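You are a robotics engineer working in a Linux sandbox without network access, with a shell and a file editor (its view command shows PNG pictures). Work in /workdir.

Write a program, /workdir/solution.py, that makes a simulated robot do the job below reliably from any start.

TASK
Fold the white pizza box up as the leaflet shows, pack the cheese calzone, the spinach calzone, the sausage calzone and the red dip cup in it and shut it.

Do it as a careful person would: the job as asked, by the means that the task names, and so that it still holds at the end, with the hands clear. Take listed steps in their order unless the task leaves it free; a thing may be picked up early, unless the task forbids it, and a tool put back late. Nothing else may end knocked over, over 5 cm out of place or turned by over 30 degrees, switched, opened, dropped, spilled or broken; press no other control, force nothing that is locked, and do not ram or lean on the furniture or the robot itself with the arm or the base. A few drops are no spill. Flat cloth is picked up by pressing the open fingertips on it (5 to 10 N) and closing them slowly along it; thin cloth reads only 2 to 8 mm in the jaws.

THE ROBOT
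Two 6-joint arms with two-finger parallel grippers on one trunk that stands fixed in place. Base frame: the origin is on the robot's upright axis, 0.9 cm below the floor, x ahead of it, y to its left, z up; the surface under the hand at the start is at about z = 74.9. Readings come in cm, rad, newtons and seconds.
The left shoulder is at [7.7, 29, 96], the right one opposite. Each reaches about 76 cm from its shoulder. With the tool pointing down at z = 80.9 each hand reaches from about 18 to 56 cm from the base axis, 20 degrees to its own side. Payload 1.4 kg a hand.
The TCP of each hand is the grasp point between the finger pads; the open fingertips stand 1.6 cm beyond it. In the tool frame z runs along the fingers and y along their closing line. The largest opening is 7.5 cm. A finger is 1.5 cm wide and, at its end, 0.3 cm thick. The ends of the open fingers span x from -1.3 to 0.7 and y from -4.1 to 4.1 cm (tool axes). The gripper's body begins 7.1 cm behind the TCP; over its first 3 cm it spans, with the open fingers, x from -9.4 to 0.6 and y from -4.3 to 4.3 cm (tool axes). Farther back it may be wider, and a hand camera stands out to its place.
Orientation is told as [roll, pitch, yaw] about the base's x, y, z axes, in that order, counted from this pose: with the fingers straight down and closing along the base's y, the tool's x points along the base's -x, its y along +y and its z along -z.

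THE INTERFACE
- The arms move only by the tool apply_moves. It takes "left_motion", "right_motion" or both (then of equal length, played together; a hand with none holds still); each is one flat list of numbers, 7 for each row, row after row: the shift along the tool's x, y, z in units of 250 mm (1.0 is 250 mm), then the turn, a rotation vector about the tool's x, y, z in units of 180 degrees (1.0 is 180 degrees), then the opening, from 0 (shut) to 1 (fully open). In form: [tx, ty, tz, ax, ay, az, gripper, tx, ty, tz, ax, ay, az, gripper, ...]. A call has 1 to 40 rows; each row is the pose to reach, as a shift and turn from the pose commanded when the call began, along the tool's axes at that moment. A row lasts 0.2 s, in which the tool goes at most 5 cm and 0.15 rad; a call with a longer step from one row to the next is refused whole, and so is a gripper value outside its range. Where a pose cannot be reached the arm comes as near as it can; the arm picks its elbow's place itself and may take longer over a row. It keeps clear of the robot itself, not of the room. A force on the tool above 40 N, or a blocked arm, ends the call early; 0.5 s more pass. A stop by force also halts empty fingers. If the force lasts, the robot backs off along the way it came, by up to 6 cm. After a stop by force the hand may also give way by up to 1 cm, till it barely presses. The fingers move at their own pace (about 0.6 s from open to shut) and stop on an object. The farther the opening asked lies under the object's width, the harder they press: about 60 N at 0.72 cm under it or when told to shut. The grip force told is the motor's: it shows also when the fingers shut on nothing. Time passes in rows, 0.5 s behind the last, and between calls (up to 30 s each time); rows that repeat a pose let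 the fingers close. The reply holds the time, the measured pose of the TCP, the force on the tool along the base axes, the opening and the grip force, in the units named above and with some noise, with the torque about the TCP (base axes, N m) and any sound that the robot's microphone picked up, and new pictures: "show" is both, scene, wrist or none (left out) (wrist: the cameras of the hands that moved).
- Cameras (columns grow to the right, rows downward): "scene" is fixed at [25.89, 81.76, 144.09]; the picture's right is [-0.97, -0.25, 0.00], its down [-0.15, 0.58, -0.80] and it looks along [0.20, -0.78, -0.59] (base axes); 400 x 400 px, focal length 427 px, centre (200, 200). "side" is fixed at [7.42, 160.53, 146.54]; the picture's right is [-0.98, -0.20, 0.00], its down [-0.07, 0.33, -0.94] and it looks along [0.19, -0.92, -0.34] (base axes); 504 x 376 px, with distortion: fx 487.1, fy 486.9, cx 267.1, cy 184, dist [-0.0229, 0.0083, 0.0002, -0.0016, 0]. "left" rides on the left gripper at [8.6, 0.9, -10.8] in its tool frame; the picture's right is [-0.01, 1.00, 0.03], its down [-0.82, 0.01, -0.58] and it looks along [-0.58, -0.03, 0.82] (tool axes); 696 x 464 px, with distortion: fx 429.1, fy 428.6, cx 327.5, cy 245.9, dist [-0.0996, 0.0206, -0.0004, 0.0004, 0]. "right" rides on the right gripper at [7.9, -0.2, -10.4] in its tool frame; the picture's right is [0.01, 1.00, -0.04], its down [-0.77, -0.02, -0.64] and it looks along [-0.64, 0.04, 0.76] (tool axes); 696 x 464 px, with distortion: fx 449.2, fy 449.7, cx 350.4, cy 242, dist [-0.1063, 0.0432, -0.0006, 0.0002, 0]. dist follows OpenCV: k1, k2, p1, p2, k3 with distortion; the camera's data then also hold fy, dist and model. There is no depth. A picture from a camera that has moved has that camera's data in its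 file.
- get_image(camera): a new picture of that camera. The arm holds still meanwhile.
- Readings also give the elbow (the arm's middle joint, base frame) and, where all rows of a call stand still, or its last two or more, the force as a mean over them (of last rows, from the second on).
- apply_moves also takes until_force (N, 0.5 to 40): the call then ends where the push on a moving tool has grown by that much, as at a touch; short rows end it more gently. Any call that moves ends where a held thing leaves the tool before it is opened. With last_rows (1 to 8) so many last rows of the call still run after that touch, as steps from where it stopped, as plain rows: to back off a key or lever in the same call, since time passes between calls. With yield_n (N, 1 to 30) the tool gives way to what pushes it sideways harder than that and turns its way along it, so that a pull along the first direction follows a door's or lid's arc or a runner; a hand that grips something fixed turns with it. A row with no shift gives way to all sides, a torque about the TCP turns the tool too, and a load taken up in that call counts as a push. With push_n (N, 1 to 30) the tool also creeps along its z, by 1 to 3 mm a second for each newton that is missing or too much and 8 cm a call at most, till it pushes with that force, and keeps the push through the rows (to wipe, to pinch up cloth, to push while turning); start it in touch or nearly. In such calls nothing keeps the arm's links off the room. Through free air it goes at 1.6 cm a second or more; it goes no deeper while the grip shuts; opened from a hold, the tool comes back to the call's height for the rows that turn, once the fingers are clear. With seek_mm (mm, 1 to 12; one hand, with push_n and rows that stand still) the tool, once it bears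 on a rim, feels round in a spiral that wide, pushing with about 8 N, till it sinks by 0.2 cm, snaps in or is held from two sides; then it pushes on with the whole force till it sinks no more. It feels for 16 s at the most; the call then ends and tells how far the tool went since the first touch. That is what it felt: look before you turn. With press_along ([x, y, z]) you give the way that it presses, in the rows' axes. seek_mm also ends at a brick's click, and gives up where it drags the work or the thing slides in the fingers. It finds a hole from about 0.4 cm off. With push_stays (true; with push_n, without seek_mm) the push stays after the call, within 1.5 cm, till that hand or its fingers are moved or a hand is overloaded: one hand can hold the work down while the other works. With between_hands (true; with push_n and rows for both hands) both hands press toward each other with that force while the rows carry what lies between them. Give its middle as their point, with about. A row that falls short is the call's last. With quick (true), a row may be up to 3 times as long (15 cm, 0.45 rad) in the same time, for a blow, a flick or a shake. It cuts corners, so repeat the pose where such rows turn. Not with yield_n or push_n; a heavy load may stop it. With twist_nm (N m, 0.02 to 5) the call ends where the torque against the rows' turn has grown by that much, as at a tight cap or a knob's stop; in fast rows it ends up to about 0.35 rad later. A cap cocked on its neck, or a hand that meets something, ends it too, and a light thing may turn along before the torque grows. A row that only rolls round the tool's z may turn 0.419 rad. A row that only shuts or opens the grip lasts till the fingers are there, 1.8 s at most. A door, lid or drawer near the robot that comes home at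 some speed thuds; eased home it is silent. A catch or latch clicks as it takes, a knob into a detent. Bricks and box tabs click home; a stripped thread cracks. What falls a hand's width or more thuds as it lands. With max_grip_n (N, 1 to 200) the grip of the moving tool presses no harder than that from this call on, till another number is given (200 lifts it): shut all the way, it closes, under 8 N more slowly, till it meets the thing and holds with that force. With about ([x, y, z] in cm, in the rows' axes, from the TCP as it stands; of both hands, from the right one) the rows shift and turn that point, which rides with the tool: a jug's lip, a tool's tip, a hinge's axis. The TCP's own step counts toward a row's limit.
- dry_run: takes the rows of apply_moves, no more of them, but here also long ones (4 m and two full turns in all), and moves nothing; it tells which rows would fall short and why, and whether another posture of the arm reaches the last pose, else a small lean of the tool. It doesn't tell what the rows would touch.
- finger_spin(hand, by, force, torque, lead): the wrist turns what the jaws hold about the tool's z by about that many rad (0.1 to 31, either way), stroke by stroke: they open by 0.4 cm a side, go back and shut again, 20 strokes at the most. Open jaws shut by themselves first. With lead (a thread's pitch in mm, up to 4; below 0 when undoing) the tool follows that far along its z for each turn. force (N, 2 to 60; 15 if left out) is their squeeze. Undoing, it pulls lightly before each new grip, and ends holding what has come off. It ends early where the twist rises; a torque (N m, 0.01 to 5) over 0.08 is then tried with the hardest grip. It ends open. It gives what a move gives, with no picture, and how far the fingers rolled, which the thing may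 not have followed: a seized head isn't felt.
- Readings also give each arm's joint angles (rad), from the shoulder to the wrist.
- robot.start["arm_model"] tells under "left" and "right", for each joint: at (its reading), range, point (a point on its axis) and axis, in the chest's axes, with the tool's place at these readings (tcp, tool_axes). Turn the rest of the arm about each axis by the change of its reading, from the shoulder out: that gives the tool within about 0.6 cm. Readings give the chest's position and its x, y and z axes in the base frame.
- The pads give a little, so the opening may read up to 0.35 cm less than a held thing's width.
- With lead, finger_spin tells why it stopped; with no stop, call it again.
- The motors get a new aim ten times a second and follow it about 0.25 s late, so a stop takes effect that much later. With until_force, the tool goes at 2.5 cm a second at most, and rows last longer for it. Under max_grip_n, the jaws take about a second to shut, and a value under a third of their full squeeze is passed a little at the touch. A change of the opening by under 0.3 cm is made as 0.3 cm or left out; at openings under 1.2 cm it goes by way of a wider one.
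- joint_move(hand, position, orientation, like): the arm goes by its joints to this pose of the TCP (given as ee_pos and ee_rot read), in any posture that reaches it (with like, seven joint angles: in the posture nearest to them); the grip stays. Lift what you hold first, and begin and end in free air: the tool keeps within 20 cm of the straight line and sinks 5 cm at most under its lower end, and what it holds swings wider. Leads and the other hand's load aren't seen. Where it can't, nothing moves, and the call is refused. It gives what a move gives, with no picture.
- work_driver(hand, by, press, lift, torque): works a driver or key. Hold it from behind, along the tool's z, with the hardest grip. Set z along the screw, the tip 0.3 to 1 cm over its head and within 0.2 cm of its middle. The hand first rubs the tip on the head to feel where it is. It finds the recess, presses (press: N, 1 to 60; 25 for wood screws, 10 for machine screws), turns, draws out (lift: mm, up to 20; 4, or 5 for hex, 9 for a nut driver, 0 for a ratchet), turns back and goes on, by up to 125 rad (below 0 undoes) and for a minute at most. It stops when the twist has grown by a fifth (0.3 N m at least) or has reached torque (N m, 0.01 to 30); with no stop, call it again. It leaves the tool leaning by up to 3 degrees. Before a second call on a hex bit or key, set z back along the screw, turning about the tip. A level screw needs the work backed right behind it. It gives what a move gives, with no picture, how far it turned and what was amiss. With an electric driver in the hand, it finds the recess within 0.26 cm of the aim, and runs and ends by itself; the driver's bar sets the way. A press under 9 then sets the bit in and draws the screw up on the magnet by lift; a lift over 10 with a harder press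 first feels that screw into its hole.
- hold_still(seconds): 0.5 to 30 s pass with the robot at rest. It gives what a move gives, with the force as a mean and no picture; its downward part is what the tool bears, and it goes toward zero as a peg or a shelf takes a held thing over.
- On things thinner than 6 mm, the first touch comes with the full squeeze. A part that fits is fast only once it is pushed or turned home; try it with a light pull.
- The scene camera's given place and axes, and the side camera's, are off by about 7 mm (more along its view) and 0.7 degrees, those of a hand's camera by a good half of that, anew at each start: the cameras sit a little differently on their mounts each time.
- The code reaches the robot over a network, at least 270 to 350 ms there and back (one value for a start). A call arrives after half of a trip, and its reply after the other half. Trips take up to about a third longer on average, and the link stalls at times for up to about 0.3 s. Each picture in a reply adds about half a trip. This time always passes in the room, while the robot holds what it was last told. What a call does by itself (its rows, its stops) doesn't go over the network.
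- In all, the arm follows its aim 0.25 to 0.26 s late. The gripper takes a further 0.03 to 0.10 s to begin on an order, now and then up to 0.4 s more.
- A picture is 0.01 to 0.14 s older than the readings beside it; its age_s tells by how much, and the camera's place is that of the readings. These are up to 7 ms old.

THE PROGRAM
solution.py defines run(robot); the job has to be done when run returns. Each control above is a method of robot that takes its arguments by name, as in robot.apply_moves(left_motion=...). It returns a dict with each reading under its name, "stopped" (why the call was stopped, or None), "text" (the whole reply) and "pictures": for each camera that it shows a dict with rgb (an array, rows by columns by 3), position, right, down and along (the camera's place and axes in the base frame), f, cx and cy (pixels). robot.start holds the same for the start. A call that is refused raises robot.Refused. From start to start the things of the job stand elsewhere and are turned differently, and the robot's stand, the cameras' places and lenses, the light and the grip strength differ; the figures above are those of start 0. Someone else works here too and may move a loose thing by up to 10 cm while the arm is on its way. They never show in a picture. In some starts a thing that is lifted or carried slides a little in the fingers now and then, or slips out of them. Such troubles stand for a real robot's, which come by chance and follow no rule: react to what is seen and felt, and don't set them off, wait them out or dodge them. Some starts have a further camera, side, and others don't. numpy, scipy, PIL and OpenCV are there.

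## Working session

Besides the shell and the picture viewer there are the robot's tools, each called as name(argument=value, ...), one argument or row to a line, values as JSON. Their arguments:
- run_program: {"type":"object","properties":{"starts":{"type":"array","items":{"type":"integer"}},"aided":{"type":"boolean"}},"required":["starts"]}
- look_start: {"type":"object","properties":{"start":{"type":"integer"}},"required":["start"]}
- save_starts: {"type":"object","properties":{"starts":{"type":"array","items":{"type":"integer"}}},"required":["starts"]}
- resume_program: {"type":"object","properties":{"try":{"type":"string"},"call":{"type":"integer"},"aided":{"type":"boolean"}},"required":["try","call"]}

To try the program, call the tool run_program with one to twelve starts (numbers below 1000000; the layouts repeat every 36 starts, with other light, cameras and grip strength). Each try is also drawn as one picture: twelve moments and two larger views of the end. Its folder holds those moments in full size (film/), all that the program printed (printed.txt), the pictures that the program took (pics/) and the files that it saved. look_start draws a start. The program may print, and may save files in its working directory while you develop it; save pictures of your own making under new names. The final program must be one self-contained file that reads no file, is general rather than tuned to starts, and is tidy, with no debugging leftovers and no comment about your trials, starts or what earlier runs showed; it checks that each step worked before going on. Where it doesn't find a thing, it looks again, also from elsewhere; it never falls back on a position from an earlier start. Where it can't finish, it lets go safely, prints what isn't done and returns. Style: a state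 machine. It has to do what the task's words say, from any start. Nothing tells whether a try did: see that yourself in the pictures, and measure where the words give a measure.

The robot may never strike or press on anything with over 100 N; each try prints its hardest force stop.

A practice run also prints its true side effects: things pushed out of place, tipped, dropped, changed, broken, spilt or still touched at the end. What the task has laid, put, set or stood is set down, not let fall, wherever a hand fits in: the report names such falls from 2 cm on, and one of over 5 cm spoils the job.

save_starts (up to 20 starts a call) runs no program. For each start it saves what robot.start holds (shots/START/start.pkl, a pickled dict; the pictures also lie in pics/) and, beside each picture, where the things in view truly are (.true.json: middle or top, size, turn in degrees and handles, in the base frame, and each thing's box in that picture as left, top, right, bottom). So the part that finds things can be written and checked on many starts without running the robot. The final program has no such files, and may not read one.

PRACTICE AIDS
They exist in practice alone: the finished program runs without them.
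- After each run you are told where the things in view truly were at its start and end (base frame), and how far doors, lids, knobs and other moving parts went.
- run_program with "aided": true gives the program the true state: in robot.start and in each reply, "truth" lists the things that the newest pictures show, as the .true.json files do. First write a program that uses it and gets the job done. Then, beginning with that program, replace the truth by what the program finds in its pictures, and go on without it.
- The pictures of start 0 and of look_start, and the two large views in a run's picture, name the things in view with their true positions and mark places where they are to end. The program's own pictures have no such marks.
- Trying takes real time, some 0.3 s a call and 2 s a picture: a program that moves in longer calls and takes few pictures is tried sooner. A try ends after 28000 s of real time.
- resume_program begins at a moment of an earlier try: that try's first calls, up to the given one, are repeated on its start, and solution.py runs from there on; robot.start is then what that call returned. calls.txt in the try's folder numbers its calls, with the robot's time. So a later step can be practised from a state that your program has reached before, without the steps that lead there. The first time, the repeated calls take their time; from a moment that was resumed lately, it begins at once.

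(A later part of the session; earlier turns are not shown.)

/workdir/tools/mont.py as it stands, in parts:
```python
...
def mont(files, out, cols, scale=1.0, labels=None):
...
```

View /workdir/tmp/m.png

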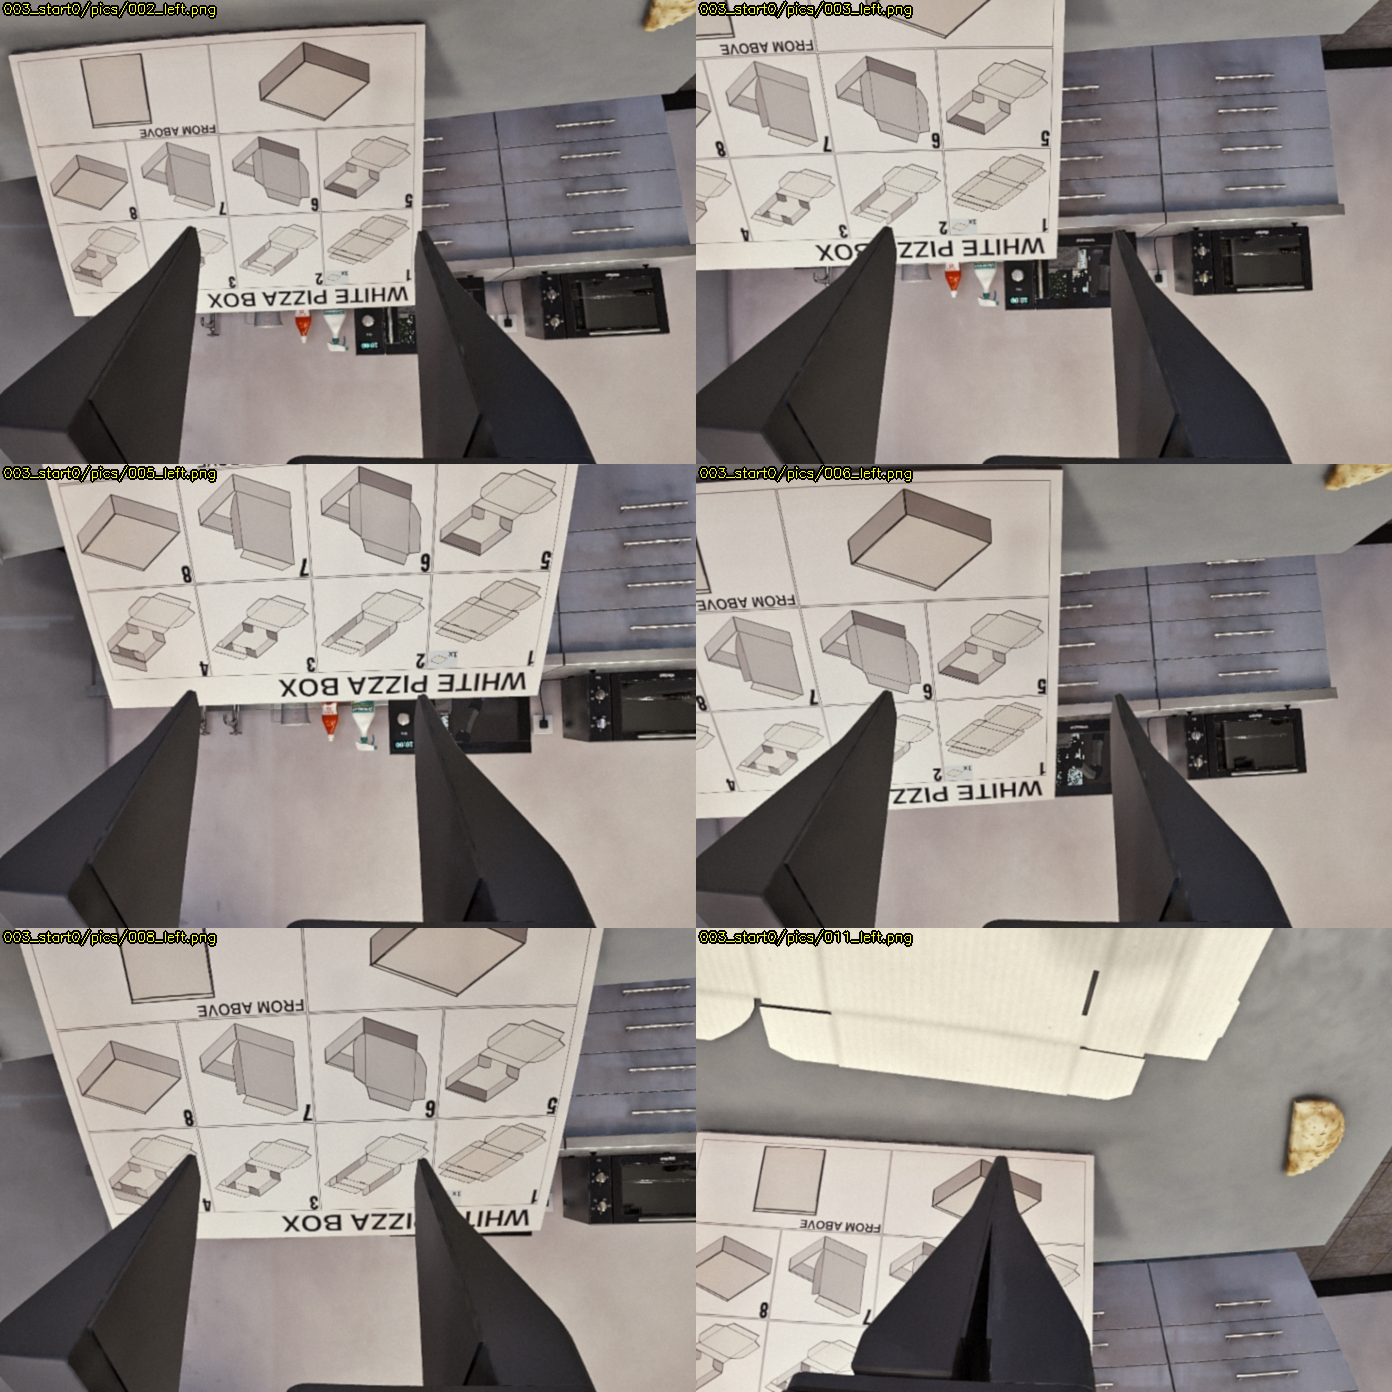

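```bash
cd /workdir; python3 -c "
import cv2
i=cv2.imread('runs/003_start0/pics/005_left.png')[0:250,40:580][::-1,::-1]
cv2.imwrite('tmp/m.png',cv2.resize(i,None,fx=3,fy=3,interpolation=cv2.INTER_CUBIC))"
```

```text
(no output)
```

View /workdir/tmp/m.png

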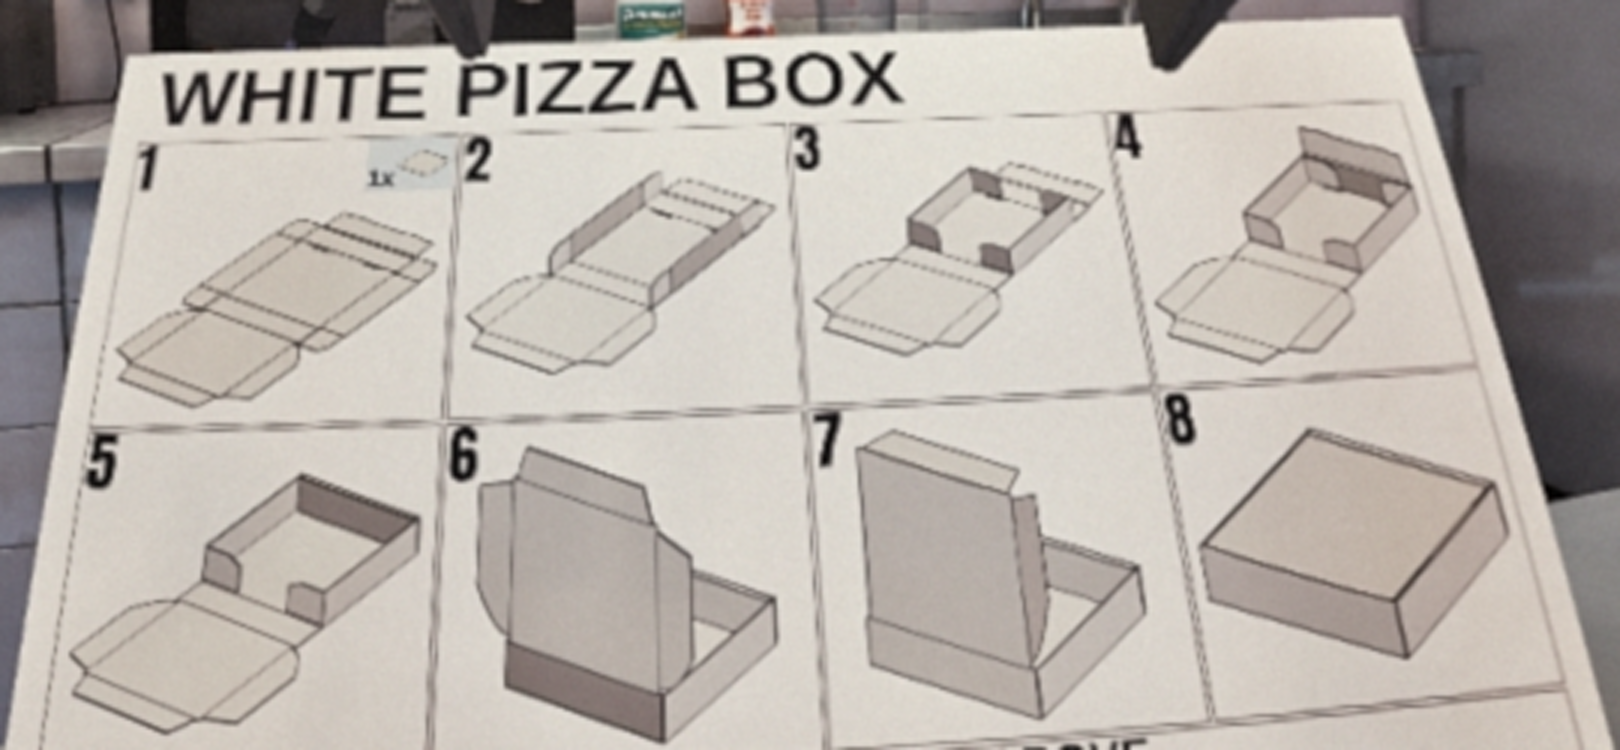

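```bash
cd /workdir; cat > tools/util.py <<'EOF'
import json,glob,pickle,numpy as np,cv2
np.set_printoptions(precision=3,suppress=True,linewidth=200)
def truth(i):
    T={}
    for f in glob.glob(f'/workdir/shots/{i}/pics/*.true.json'):
        for t in json.load(open(f))['things']: T[t['name']]=t
    return T
def start(i): return pickle.load(open(f'/workdir/shots/{i}/start.pkl','rb'))
def loadpic(f):
    c=json.load(open(f[:-4]+'.json'))
    for k in ('position','right','down','along','dist'):
        if k in c: c[k]=np.array(c[k],float)
    c['rgb']=cv2.imread(f)[:,:,::-1].copy()
    return c
def proj(c,P):
    P=np.asarray(P,float)-c['position']
    z=P@c['along']; x=P@c['right']/z; y=P@c['down']/z
    if 'dist' in c:
        k1,k2,p1,p2,k3=c['dist']; r=x*x+y*y; s=1+k1*r+k2*r*r+k3*r**3
        x,y=x*s+2*p1*x*y+p2*(r+2*x*x),y*s+p1*(r+2*y*y)+2*p2*x*y
    return np.stack([c['f']*x+c['cx'],c.get('fy',c['f'])*y+c['cy']],-1)
def Rz(a): return np.array([[np.cos(a),-np.sin(a),0],[np.sin(a),np.cos(a),0],[0,0,1]])
def rect(c,centre,yaw,s=20,xr=(-20,20),yr=(-26,45)):
    X,Y=np.meshgrid(np.arange(xr[0],xr[1],1/s),np.arange(yr[0],yr[1],1/s),indexing='ij')
    P=np.stack([X,Y,0*X],-1)@Rz(yaw).T+centre
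    uv=proj(c,P).astype(np.float32)
    return cv2.remap(c['rgb'][:,:,::-1].copy(),uv[...,0]-0.5,uv[...,1]-0.5,cv2.INTER_CUBIC)
EOF
python3 - <<'EOF'
import sys; sys.path.insert(0,'tools')
from util import *; from mont import mont
ims=[];lab=[]
for i,cam in [(26,'scene'),(14,'scene'),(35,'left'),(35,'right'),(9,'left'),(9,'right')]:
    b=truth(i)['white pizza box']; s=start(i)
    ims.append(rect(s['pictures'][cam],np.array(b['centre'])+[0,0,.15],np.radians(b['yaw']),s=12)); lab.append(f'{i} {cam}')
mont(ims,'tmp/m.png',2,1,lab)
for i in (0,1,2):
    m=start(i)['arm_model']
    for h in m: 
        print(h,np.array(m[h]['point']).round(2).tolist(), m[h]['at'])
for i in range(8):
    s=start(i)
    from scipy.spatial.transform import Rotation as Rot
    for h in ('left','right'):
        R=Rot.from_euler('xyz',s[h+'_ee_rot']).as_matrix()@np.diag([-1.,1,-1]); c=s['pictures'][h]
        print(i,h,R.T@(c['position']-s[h+'_ee_pos']),R.T@c['along'],R.T@c['right'],c['f'],c['cx'],c['cy'],c['rgb'].shape)
EOF
```

```text
left [[6.0, 30.0, -4.09], [7.73, 29.0, 0.0], [7.73, 29.0, 0.0], [13.1, 25.88, 25.66], [34.85, 13.28, 27.79], [38.33, 11.26, 20.43], [34.94, 13.21, 16.86]] [0.52517, 0.23736, 0.0, 1.48929, 1.40429, 1.56556, 0.51348]
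right [[6.0, -30.0, -4.09], [7.8, -29.12, 0.0], [7.8, -29.12, 0.0], [10.59, -27.76, 26.22], [33.23, -16.73, 27.67], [36.86, -14.96, 20.32], [33.32, -16.62, 16.74]] [0.45344, 0.11781, 0.0, 1.63555, 1.37549, 1.55247, 0.44209]
left [[6.0, 30.0, -4.09], [7.77, 29.06, 0.0], [7.77, 29.06, 0.0], [12.01, 26.82, 25.96], [34.27, 15.04, 27.31], [37.84, 13.15, 19.96], [34.35, 14.9, 16.38]] [0.48677, 0.18274, 0.0, 1.57464, 1.37165, 1.54723, 0.47979]
right [[6.0, -30.0, -4.09], [7.7, -31.06, 0.0], [7.7, -31.06, 0.0], [16.76, -36.7, 24.14], [38.14, -50.01, 22.71], [41.66, -52.21, 15.42], [38.38, -50.19, 11.78]] [-0.55693, 0.41644, 0.0, 1.45159, 1.24651, 1.579, -0.54053]
left [[6.0, 30.0, -4.09], [7.87, 29.29, 0.0], [7.87, 29.29, 0.0], [16.32, 26.06, 24.8], [39.87, 17.09, 23.78], [43.65, 15.65, 16.43], [39.98, 16.98, 12.85]] [0.36425, 0.34959, 0.0, 1.50203, 1.27671, 1.55369, 0.34872]
right [[6.0, -30.0, -4.09], [7.69, -31.07, 0.0], [7.69, -31.07, 0.0], [10.2, -32.65, 26.23], [31.39, -46.04, 23.39], [34.67, -48.12, 15.96], [31.32, -45.96, 12.46]] [-0.56339, 0.11275, 0.0, 1.81113, 1.22662, 1.56137, -0.54734]
0 left [  8.589   1.028 -10.851] [-0.578 -0.029  0.816] [-0.005  1.     0.032] 429.1 327.5 245.9 (464, 696, 3)
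0 right [  7.974  -0.203 -10.379] [-0.643  0.038  0.765] [ 0.007  0.999 -0.044] 449.2 350.4 242.0 (464, 696, 3)
1 left [  8.21    1.083 -10.782] [-0.553 -0.065  0.831] [-0.134  0.991 -0.011] 391.7 337.6 227.4 (464, 696, 3)
1 right [  8.335  -1.288 -10.506] [-0.652  0.001  0.758] [0.1   0.991 0.084] 451.3 336.1 236.0 (464, 696, 3)
2 left [  7.836   0.264 -10.473] [-0.594 -0.04   0.803] [-0.012  0.999  0.041] 451.9 335.5 226.5 (464, 696, 3)
2 right [  8.404  -1.112 -10.91 ] [-0.61   0.126  0.782] [ 0.083  0.992 -0.095] 444.8 354.6 221.8 (464, 696, 3)
3 left [  8.042   1.456 -10.719] [-0.637 -0.072  0.768] [-0.085  0.996  0.023] 375.0 341.0 236.5 (464, 696, 3)
3 right [  8.27   -0.352 -10.748] [-0.626  0.053  0.778] [0.134 0.99  0.04 ] 423.2 336.8 237.1 (464, 696, 3)
4 left [  8.271   0.792 -10.493] [-0.6   -0.013  0.8  ] [-0.05   0.999 -0.022] 415.9 341.9 224.4 (464, 696, 3)
4 right [  7.924  -1.227 -10.492] [-0.638  0.083  0.766] [0.183 0.982 0.046] 419.9 339.1 236.9 (464, 696, 3)
5 left [  8.518   0.545 -10.538] [-0.675 -0.015  0.737] [-0.065  0.997 -0.039] 415.6 354.4 234.9 (464, 696, 3)
5 right [  8.819  -0.486 -10.639] [-0.646  0.029  0.763] [0.08  0.996 0.029] 388.1 353.2 232.1 (464, 696, 3)
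6 left [  8.472   0.513 -10.572] [-0.627 -0.06   0.777] [-0.169  0.984 -0.06 ] 443.5 334.1 239.0 (464, 696, 3)
6 right [  8.777  -0.9   -10.849] [-0.561  0.063  0.826] [ 0.075  0.997 -0.025] 392.7 332.1 234.4 (464, 696, 3)
7 left [  7.747   1.2   -10.448] [-0.671 -0.091  0.736] [-0.091  0.995  0.04 ] 412.8 343.4 230.5 (464, 696, 3)
7 right [  8.52   -1.458 -10.838] [-0.559  0.049  0.828] [ 0.012  0.999 -0.051] 391.8 344.1 239.7 (464, 696, 3)
```

View /workdir/tmp/m.png

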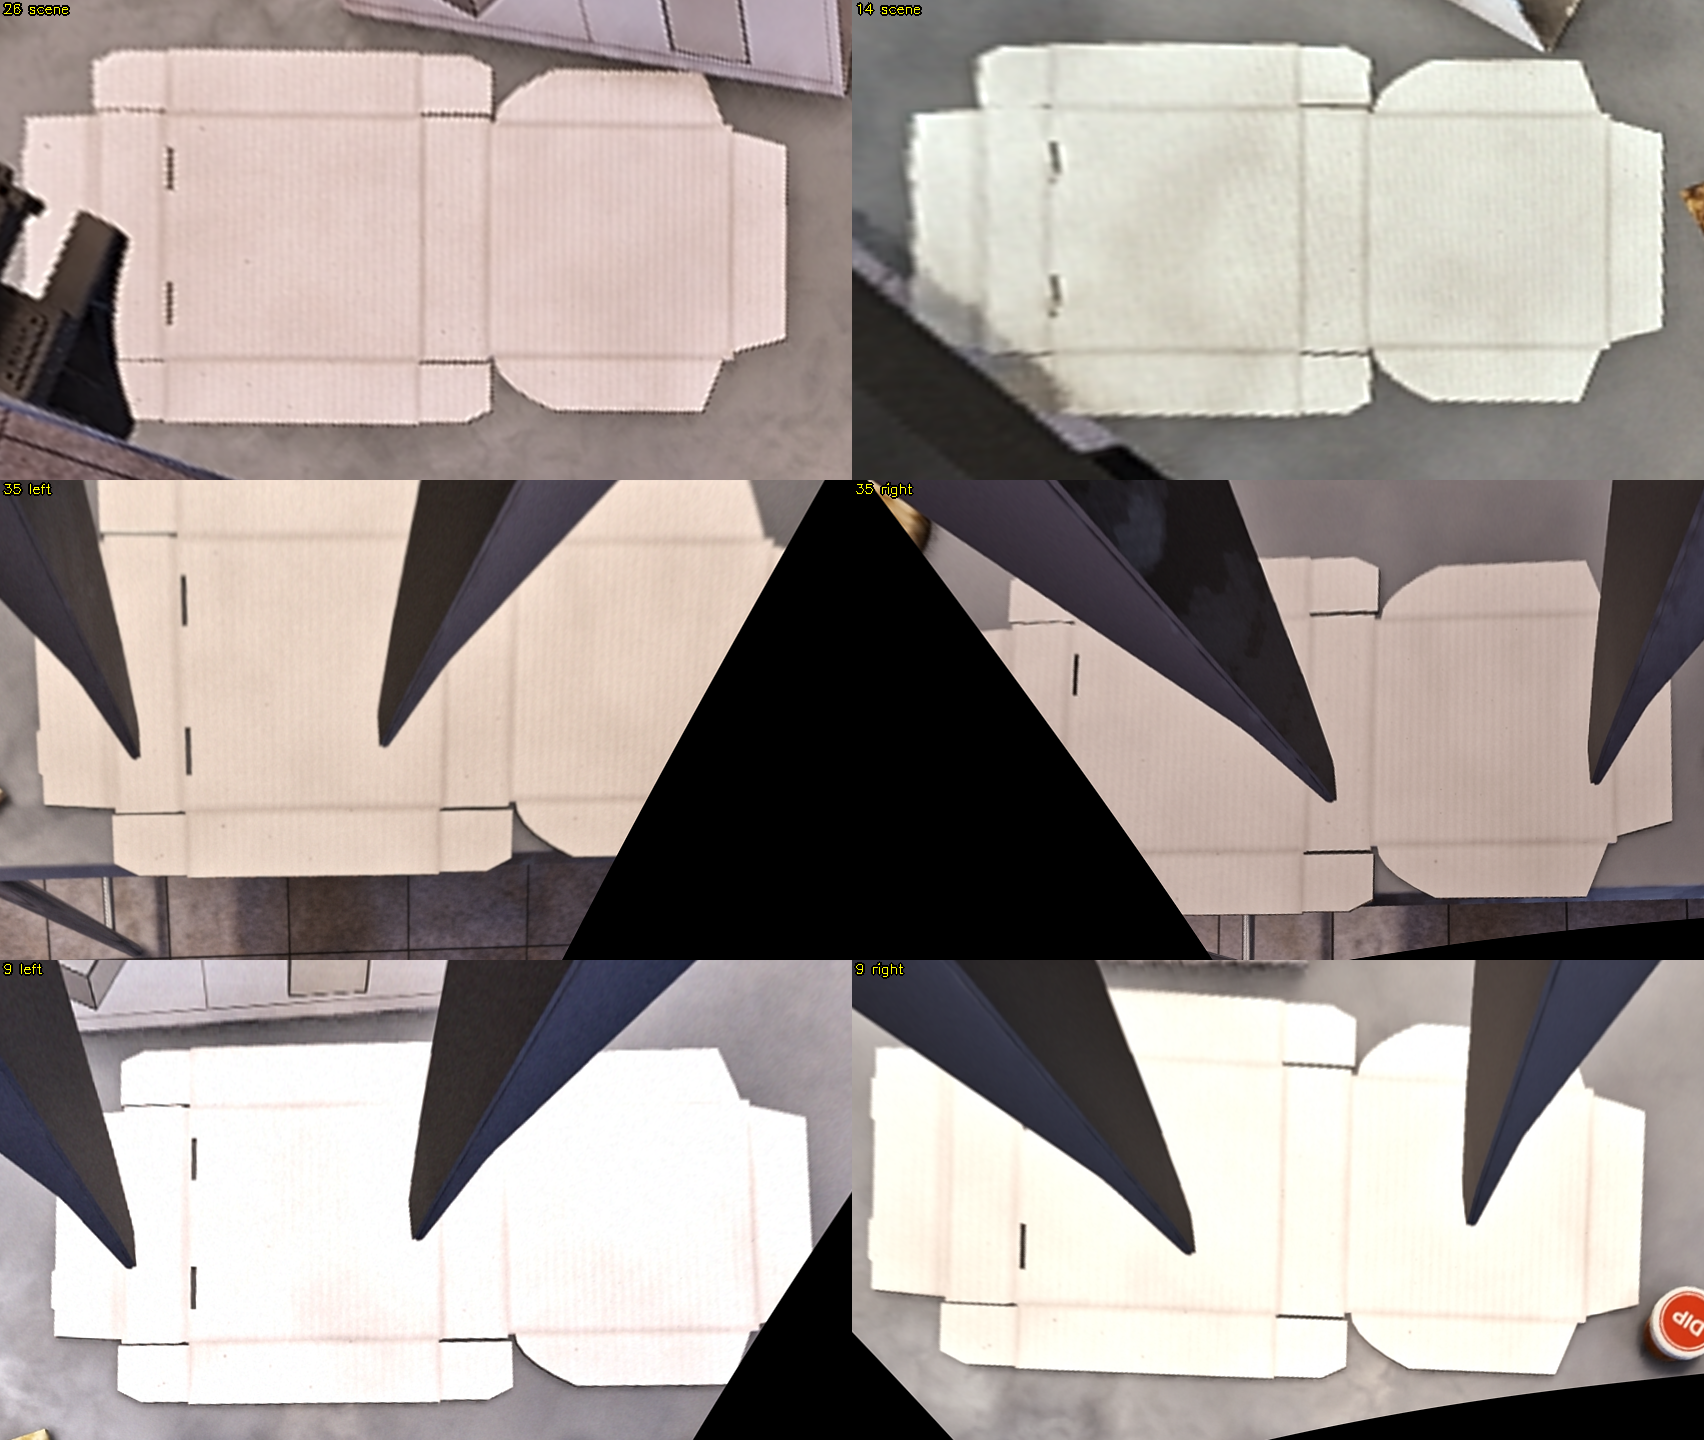

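```bash
cd /workdir; df -h . /tmp | cat; cat > dev/kin.py <<'EOF'
import numpy as np
from scipy.spatial.transform import Rotation as Rot

DOWN = np.diag([-1.0, 1.0, -1.0])
SIDE = {"left": 1.0, "right": -1.0}
Z = np.array([0.0, 0.0, 1.0])


def unit(v):
    v = np.asarray(v, float)
    return v / np.linalg.norm(v)


def rot(v):
    """Rotation matrix of a rotation vector."""
    x, y, z = v
    a = np.sqrt(x * x + y * y + z * z)
    if a < 1e-12:
        return np.eye(3)
    k = np.array([[0, -z, y], [z, 0, -x], [-y, x, 0]]) / a
    return np.eye(3) + np.sin(a) * k + (1 - np.cos(a)) * (k @ k)


def rotvec(R):
    return Rot.from_matrix(R).as_rotvec()


def rz(a):
    return rot((0, 0, a))


def wrap(a):
    return (a + np.pi) % (2 * np.pi) - np.pi


def frame(R=None, p=(0, 0, 0)):
    T = np.eye(4)
    if R is not None:
        T[:3, :3] = R
    T[:3, 3] = p
    return T


def inv(T):
    return frame(T[:3, :3].T, -T[:3, :3].T @ T[:3, 3])


def apply(T, P):
    return np.asarray(P, float) @ T[:3, :3].T + T[:3, 3]


def pose_of(pos, rpy):
    return frame(Rot.from_euler("xyz", rpy).as_matrix() @ DOWN, pos)


def rpy_of(T):
    return Rot.from_matrix(T[:3, :3] @ DOWN).as_euler("xyz")


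def hinge(point, axis, angle):
    R = rot(np.asarray(axis, float) * angle)
    return frame(R, point - R @ point)


class Chain:
    """Kinematics of one arm, built from the robot's own description of it."""

    LIVE = [0, 1, 3, 4, 5, 6]

    def __init__(self, model, chest):
        self.at = np.array(model["at"])[self.LIVE]
        self.low, self.high = np.array(model["range"])[self.LIVE].T
        self.point = np.array(model["point"])[self.LIVE] + chest
        self.axis = np.array([unit(a) for a in np.array(model["axis"])[self.LIVE]])
        u, _, vt = np.linalg.svd(np.array(model["tool_axes"]).T)
        self.tool = frame(u @ vt, np.array(model["tcp"]) + chest)

    def links(self, q):
        T, out = np.eye(4), []
        for p, a, d in zip(self.point, self.axis, q - self.at):
            T = T @ hinge(p, a, d)
            out.append(T)
        return out

    def fk(self, q):
        return self.links(q)[-1] @ self.tool

    def jacobian(self, q):
        L = self.links(q)
        T = L[-1] @ self.tool
        A = np.array([l[:3, :3] @ a for l, a in zip(L, self.axis)])
        P = np.array([apply(l, p) for l, p in zip(L, self.point)])
        return T, np.vstack([np.cross(A, T[:3, 3] - P).T, A.T])

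    def ik_num(self, T, q=None):
        q = self.at.copy() if q is None else q.copy()
        for _ in range(40):
            F, J = self.jacobian(q)
            e = np.r_[T[:3, 3] - F[:3, 3], 20 * rotvec(T[:3, :3] @ F[:3, :3].T)]
            if np.abs(e).max() < 1e-3:
                break
            J = J * np.r_[1, 1, 1, 20, 20, 20][:, None]
            d = np.linalg.solve(J.T @ J + 0.5 * np.eye(6), J.T @ e)
            q += d * min(1, 0.4 / np.abs(d).max())
        return q, np.abs(e).max()
EOF
python3 - <<'EOF'
import sys; sys.path[:0]=['tools','dev']
from util import *; from kin import *
for i in (0,1,5):
  s=start(i)
  for h in ('left','right'):
    c=Chain(s['arm_model'][h],np.array([0,0,96.]))
    q=np.array([0,0,np.pi/2,0,np.pi/2,0])
    L=c.links(q)
    print(h,np.array([apply(l,p) for l,p in zip(L,c.point)]).round(2).tolist(),np.array([l[:3,:3]@a for l,a in zip(L,c.axis)]).round(3).tolist()); print(c.fk(q)[:3].round(3).tolist())
s=start(0); c=Chain(s['arm_model']['left'],np.array([0,0,96.]))
for q,p,r in [([0.737, 0.113, 1.709, 0.632, 1.937, 0.414],[40.03, 4.91, 101.15],[-0.002, -0.764, -0.19]),([0.817, 0.543, 1.398, 0.375, 2.028, 0.405],[47.77, -6.04, 96.71],[-0.025, -0.916, -0.195]),([0.572, 0.757, 0.707, 1.52, 1.627, 0.506],[42.2, 5.24, 99.31],[-0.028, -0.164, -0.059])]:
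    T=c.fk(np.array(q)); print(T[:3,3]-p,rpy_of(T)-r)
EOF
```

```text
Filesystem      Size  Used Avail Use% Mounted on
/dev/vda        252G  1.6G   80G   2% /
/dev/vda        252G  1.6G   80G   2% /
left [[6.0, 30.0, 91.91], [8.0, 30.0, 96.0], [8.0, 30.0, 122.4], [32.5, 30.0, 128.41], [39.9, 29.99, 132.35], [43.43, 30.0, 128.4]] [[0.0, 0.0, -1.0], [0.0, 1.0, -0.0], [0.0, 1.0, -0.0], [0.0, 1.0, 0.0], [-0.0, 0.0, 1.0], [-1.0, 0.0, -0.0]]
[[0.0, 0.0, 1.0, 56.534], [0.0, 1.0, -0.0, 29.998], [-1.0, 0.0, 0.0, 124.007]]
right [[6.0, -30.0, 91.91], [8.0, -30.0, 96.0], [8.0, -30.0, 122.4], [32.51, -30.0, 128.4], [39.91, -30.0, 132.35], [43.44, -30.01, 128.39]] [[0.0, 0.0, 1.0], [0.0, 1.0, -0.0], [0.0, 1.0, -0.0], [0.0, 1.0, 0.0], [-0.0, -0.0, -1.0], [1.0, -0.0, -0.0]]
[[-0.0, 0.0, 1.0, 56.535], [0.0, 1.0, -0.0, -30.004], [-1.0, 0.0, -0.0, 123.996]]
left [[6.0, 30.0, 91.91], [8.0, 30.0, 96.0], [8.0, 30.0, 122.4], [32.5, 30.0, 128.4], [39.9, 30.0, 132.34], [43.43, 30.0, 128.4]] [[0.0, 0.0, -1.0], [-0.0, 1.0, -0.0], [-0.0, 1.0, 0.0], [-0.0, 1.0, -0.0], [0.0, -0.0, 1.0], [-1.0, -0.0, 0.0]]
[[-0.0, -0.0, 1.0, 56.525], [0.0, 1.0, 0.0, 29.998], [-1.0, 0.0, -0.0, 123.995]]
right [[6.0, -30.0, 91.91], [8.0, -30.0, 96.0], [8.0, -30.0, 122.39], [32.5, -30.0, 128.4], [39.9, -30.0, 132.35], [43.43, -29.99, 128.41]] [[0.0, 0.0, 1.0], [0.0, 1.0, -0.0], [0.0, 1.0, 0.0], [0.0, 1.0, -0.0], [0.0, -0.0, -1.0], [1.0, 0.0, 0.0]]
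[[0.0, 0.0, 1.0, 56.533], [-0.0, 1.0, -0.0, -29.997], [-1.0, -0.0, 0.0, 124.0]]
left [[6.0, 30.0, 91.91], [8.0, 30.0, 96.0], [8.01, 30.0, 122.4], [32.5, 30.0, 128.39], [39.9, 30.0, 132.35], [43.43, 30.0, 128.4]] [[0.0, 0.0, -1.0], [0.0, 1.0, 0.0], [0.0, 1.0, 0.0], [0.0, 1.0, -0.0], [0.0, 0.0, 1.0], [-1.0, 0.0, 0.0]]
[[-0.0, 0.0, 1.0, 56.53], [0.0, 1.0, -0.0, 29.996], [-1.0, 0.0, -0.0, 123.993]]
right [[6.0, -30.0, 91.91], [8.0, -30.0, 96.0], [8.01, -30.0, 122.4], [32.5, -30.0, 128.4], [39.9, -30.0, 132.35], [43.42, -30.0, 128.4]] [[0.0, 0.0, 1.0], [0.0, 1.0, 0.0], [0.0, 1.0, 0.0], [0.0, 1.0, 0.0], [0.0, -0.0, -1.0], [1.0, 0.0, 0.0]]
[[0.0, 0.0, 1.0, 56.525], [0.0, 1.0, -0.0, -30.004], [-1.0, 0.0, 0.0, 124.003]]
[-0.007  0.018  0.045] [-0.001 -0.001  0.   ]
[ 0.008 -0.016 -0.002] [ 0.001 -0.    -0.002]
[0.012 0.025 0.032] [ 0.    -0.001 -0.   ]
```

```bash
cd /workdir; python3 - <<'EOF'
s=open('dev/kin.py').read()
s=s[:s.index('class Chain')]
s+='''class Chain:
    """Kinematics of one arm. Angles are kept as for the right arm; the left one's are mirrored."""

    UPPER, FORE, LINK = 26.4, np.array([24.5, 6.0]), 7.4
    WRIST = np.array([-4.4, 0.0, -16.63])
    FLANGE = np.array([[0.0, 0, 1], [0, 1, 0], [-1, 0, 0]])
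    LIVE = [0, 1, 3, 4, 5, 6]
    ZERO = np.array([0, 0, 0, 0, np.pi / 2, 0])

    def __init__(self, name, model):
        s = -SIDE[name]
        self.sign = np.array([s, 1, 1, 1, s, s])
        self.base = np.array([6.0, 30.0 * SIDE[name], 96.0])
        ends = self.sign * (np.array(model["range"])[self.LIVE].T - self.ZERO)
        self.low, self.high = ends.min(0), ends.max(0)

    def angles(self, reading):
        return self.sign * (np.array(reading)[self.LIVE] - self.ZERO)

    def reading(self, q):
        return np.insert(q * self.sign + self.ZERO, 2, 0.0)

    def joints(self, q):
        """Points on the six axes, the axes, and the tool's pose."""
        A = rz(q[0])
        y = A[:, 1]
        shoulder = self.base + 2.0 * A[:, 0]
        elbow = shoulder + self.UPPER * (A @ rot((0, q[1], 0)))[:, 2]
        B = A @ rot((0, q[1] + q[2] - np.pi / 2, 0))
        pitch = elbow + B @ (self.FORE[0], 0, self.FORE[1])
        C = B @ rot((0, q[3], 0))
        wrist = pitch + self.LINK * C[:, 0]
        D = C @ rz(-q[4])
        R = D @ rot((q[5], 0, 0)) @ self.FLANGE
        points = np.array([self.base, shoulder, elbow, pitch, wrist, wrist])
        return points, np.array([Z, y, y, y, -C[:, 2], D[:, 0]]), frame(R, wrist - R @ self.WRIST)

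    def fk(self, q):
        return self.joints(q)[2]

    def jacobian(self, q):
        P, A, T = self.joints(q)
        return np.vstack([np.cross(A, T[:3, 3] - P).T, A.T])

    def ik(self, T):
        """Joint angles for a tool pose, and how far (rad) they stay inside their ranges."""
        R = T[:3, :3]
        w = T[:3, 3] + R @ self.WRIST - self.base
        q0 = np.arctan2(w[1], w[0])
        M = rz(-q0) @ R @ self.FLANGE.T
        phi = np.arctan2(-M[2, 0], M[0, 0])
        r = np.hypot(w[0], w[1]) - 2.0 - self.LINK * np.cos(phi)
        h = w[2] + self.LINK * np.sin(phi)
        d, fore = np.hypot(r, h), np.hypot(*self.FORE)
        c = (d * d - self.UPPER ** 2 - fore ** 2) / (2 * self.UPPER * fore)
        bend = np.arccos(np.clip(c, -1, 1))
        q1 = np.arctan2(r, h) - np.arctan2(fore * np.sin(bend), self.UPPER + fore * np.cos(bend))
        q2 = bend + np.arctan2(self.FORE[1], self.FORE[0])
        q = np.array([q0, q1, q2, wrap(phi - q1 - q2 + np.pi / 2),
                      -np.arcsin(np.clip(M[1, 0], -1, 1)), np.arctan2(-M[1, 2], M[1, 1])])
        straight = bend - 0.25 if c < 1 else 0.75 - c
        return q, min((q - self.low).min(), (self.high - q).min(), straight)
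'''
open('dev/kin.py','w').write(s)
EOF
cat > dev/log.py <<'EOF'
import pickle as _pk, cv2 as _cv, time as _time


class Logged:
    """Development only: records every call and reply."""
    def __init__(s, robot):
        s._r = robot; s.start = robot.start; s.Refused = robot.Refused; s.log = []; s.n = 0; s.tag = ''
        s._add('start', {}, robot.start)
    def _add(s, name, kw, o):
        d = {k: v for k, v in o.items() if k not in ('pictures',)}
        d['pictures'] = {}
        for c, p in (o.get('pictures') or {}).items():
            p = dict(p); p['png'] = _cv.imencode('.jpg', p.pop('rgb')[:, :, ::-1], [_cv.IMWRITE_JPEG_QUALITY, 98, _cv.IMWRITE_JPEG_SAMPLING_FACTOR, _cv.IMWRITE_JPEG_SAMPLING_FACTOR_444])[1]; d['pictures'][c] = p
        s.log.append(dict(n=s.n, call=name, kw=kw, out=d, tag=s.tag))
    def note(s, **kw): s.log[-1].setdefault('note', {}).update(kw)
    def save(s): _pk.dump(s.log, open('log.pkl', 'wb'))
    def __getattr__(s, name):
        f = getattr(s._r, name)
        def g(**kw):
            o = f(**kw); s.n += 1; s._add(name, kw, o); return o
        return g


def run(robot):
    import traceback
    r = Logged(robot)
    t = _time.process_time()
    try:
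        main(r)
    except Exception:
        traceback.print_exc(); print(traceback.format_exc())
    r.save()
    print('calls', r.n, 'cpu', round(_time.process_time() - t, 1))
EOF
cat >> tools/util.py <<'EOF'
def loadlog(d):
    L=pickle.load(open(d+'/log.pkl','rb'))
    for e in L:
        for p in e['out']['pictures'].values():
            p['rgb']=cv2.imdecode(p.pop('png'),1)[:,:,::-1].copy()
    return L
def lastrun(k=1):
    return sorted(glob.glob('/workdir/runs/*'),key=lambda s:int(s.split('/')[-1].split('_')[0]))[-k]
EOF
cat > dev/exp_cal.py <<'EOF'
class Arm0:
    def __init__(s,robot,name):
        s.r=robot; s.n=name; s.c=Chain(name,robot.start['arm_model'][name])
        s.T=pose_of(robot.start[name+'_ee_pos'],robot.start[name+'_ee_rot']); s.g=1.0
    def path(s,T):
        q0=s.c.ik(s.T)[0]; q1=s.c.ik(T)[0]
        for n in range(1,39):
            P=[s.c.fk(q0+(q1-q0)*i/n) for i in range(n+1)]
            if all(np.linalg.norm(a[:3,3]-b[:3,3])<4 and np.linalg.norm(rotvec(a[:3,:3].T@b[:3,:3]))<0.14 for a,b in zip(P,P[1:])): break
        return P[1:]
    def go(s,T,g=None,hold=2,**kw):
        g=s.g if g is None else g
        rows=[]
        for P in s.path(T)+[T]*hold:
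            D=inv(s.T)@P
            rows+=list(D[:3,3]/25)+list(rotvec(D[:3,:3])/np.pi)+[g]
        o=s.r.apply_moves(**{s.n+'_motion':rows},**kw)
        s.T=T; s.g=g
        s.r.note(cmd=T,hand=s.n)
        if 'out of reach' in o['text'] or o['stopped']: print(o['text'])
        return o
def main(robot):
    A={n:Arm0(robot,n) for n in SIDE}
    b=[t for t in robot.start['truth'] if t['name']=='white pizza box'][0]
    B=frame(rz(np.radians(b['yaw'])),b['centre'])
    rng=np.random.default_rng(1)
    for n in SIDE:
        a=A[n]; o=A['left' if n=='right' else 'right']
        o.go(pose_of([28,48*SIDE[o.n],97],[0,-0.1,0.4*SIDE[o.n]]))
        k=0
        while k<18:
            aim=apply(B,[rng.uniform(-8,8),rng.uniform(-12,25),0])
            az=np.arctan2(*(aim-a.c.base)[1::-1])
            R=rz(az)@rot((rng.uniform(-.6,.6),rng.uniform(-.6,.3),0))@rz(rng.uniform(-1.6,1.6))@DOWN
            d=R@unit([-0.35,0,0.9])
            cam=aim-d*rng.uniform(22,38)
            T=frame(R,cam-R@[8.3,0,-10.6])
            if a.c.ik(T)[1]<0.12 or T[2,3]<b['centre'][2]+11 or T[0,3]<24 or T[0,3]>50 or d[2]>-0.7 or cam[0]<20 or cam[0]>52: continue
            if min(P[2,3] for P in a.path(T))<b['centre'][2]+9 or min(P[0,3] for P in a.path(T))<22 or len(a.path(T))>22: continue
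            a.go(T,show='wrist',g=1.0 if k%3 else 0.0,hold=3); k+=1
EOF
cat > mk <<'EOF'
#!/bin/bash
cd /workdir; out=""; for f in "$@"; do cat dev/$f.py; echo; echo; done > solution.py; cat dev/log.py >> solution.py; python3 -m py_compile solution.py
EOF
chmod +x mk; ./mk kin exp_cal
python3 - <<'EOF'
import sys; sys.path[:0]=['tools','dev']
from util import *; from kin import *
s=start(0)
for h in SIDE:
    c=Chain(h,s['arm_model'][h]); q=c.angles(s[h+'_joint angles']); T=pose_of(s[h+'_ee_pos'],s[h+'_ee_rot'])
    print(q,c.ik(T),np.abs(c.fk(q)-T).max(),c.low,c.high)
EOF
```

```text
[-0.525  0.237  1.489  1.405  0.005 -0.513] (array([-0.525,  0.237,  1.49 ,  1.404,  0.005, -0.513]), np.float64(0.13189204864962867)) 0.01396004317153654 [-3.019 -1.536  0.035 -1.536 -1.536 -2.059] [2.583 2.059 3.054 1.536 1.536 2.059]
[ 0.454  0.119  1.635  1.375 -0.018  0.442] (array([ 0.452,  0.117,  1.636,  1.375, -0.019,  0.442]), np.float64(0.1610791865897363)) 0.03159519558456836 [-2.583 -1.536  0.035 -1.536 -1.536 -2.059] [3.019 2.059 3.054 1.536 1.536 2.059]
```

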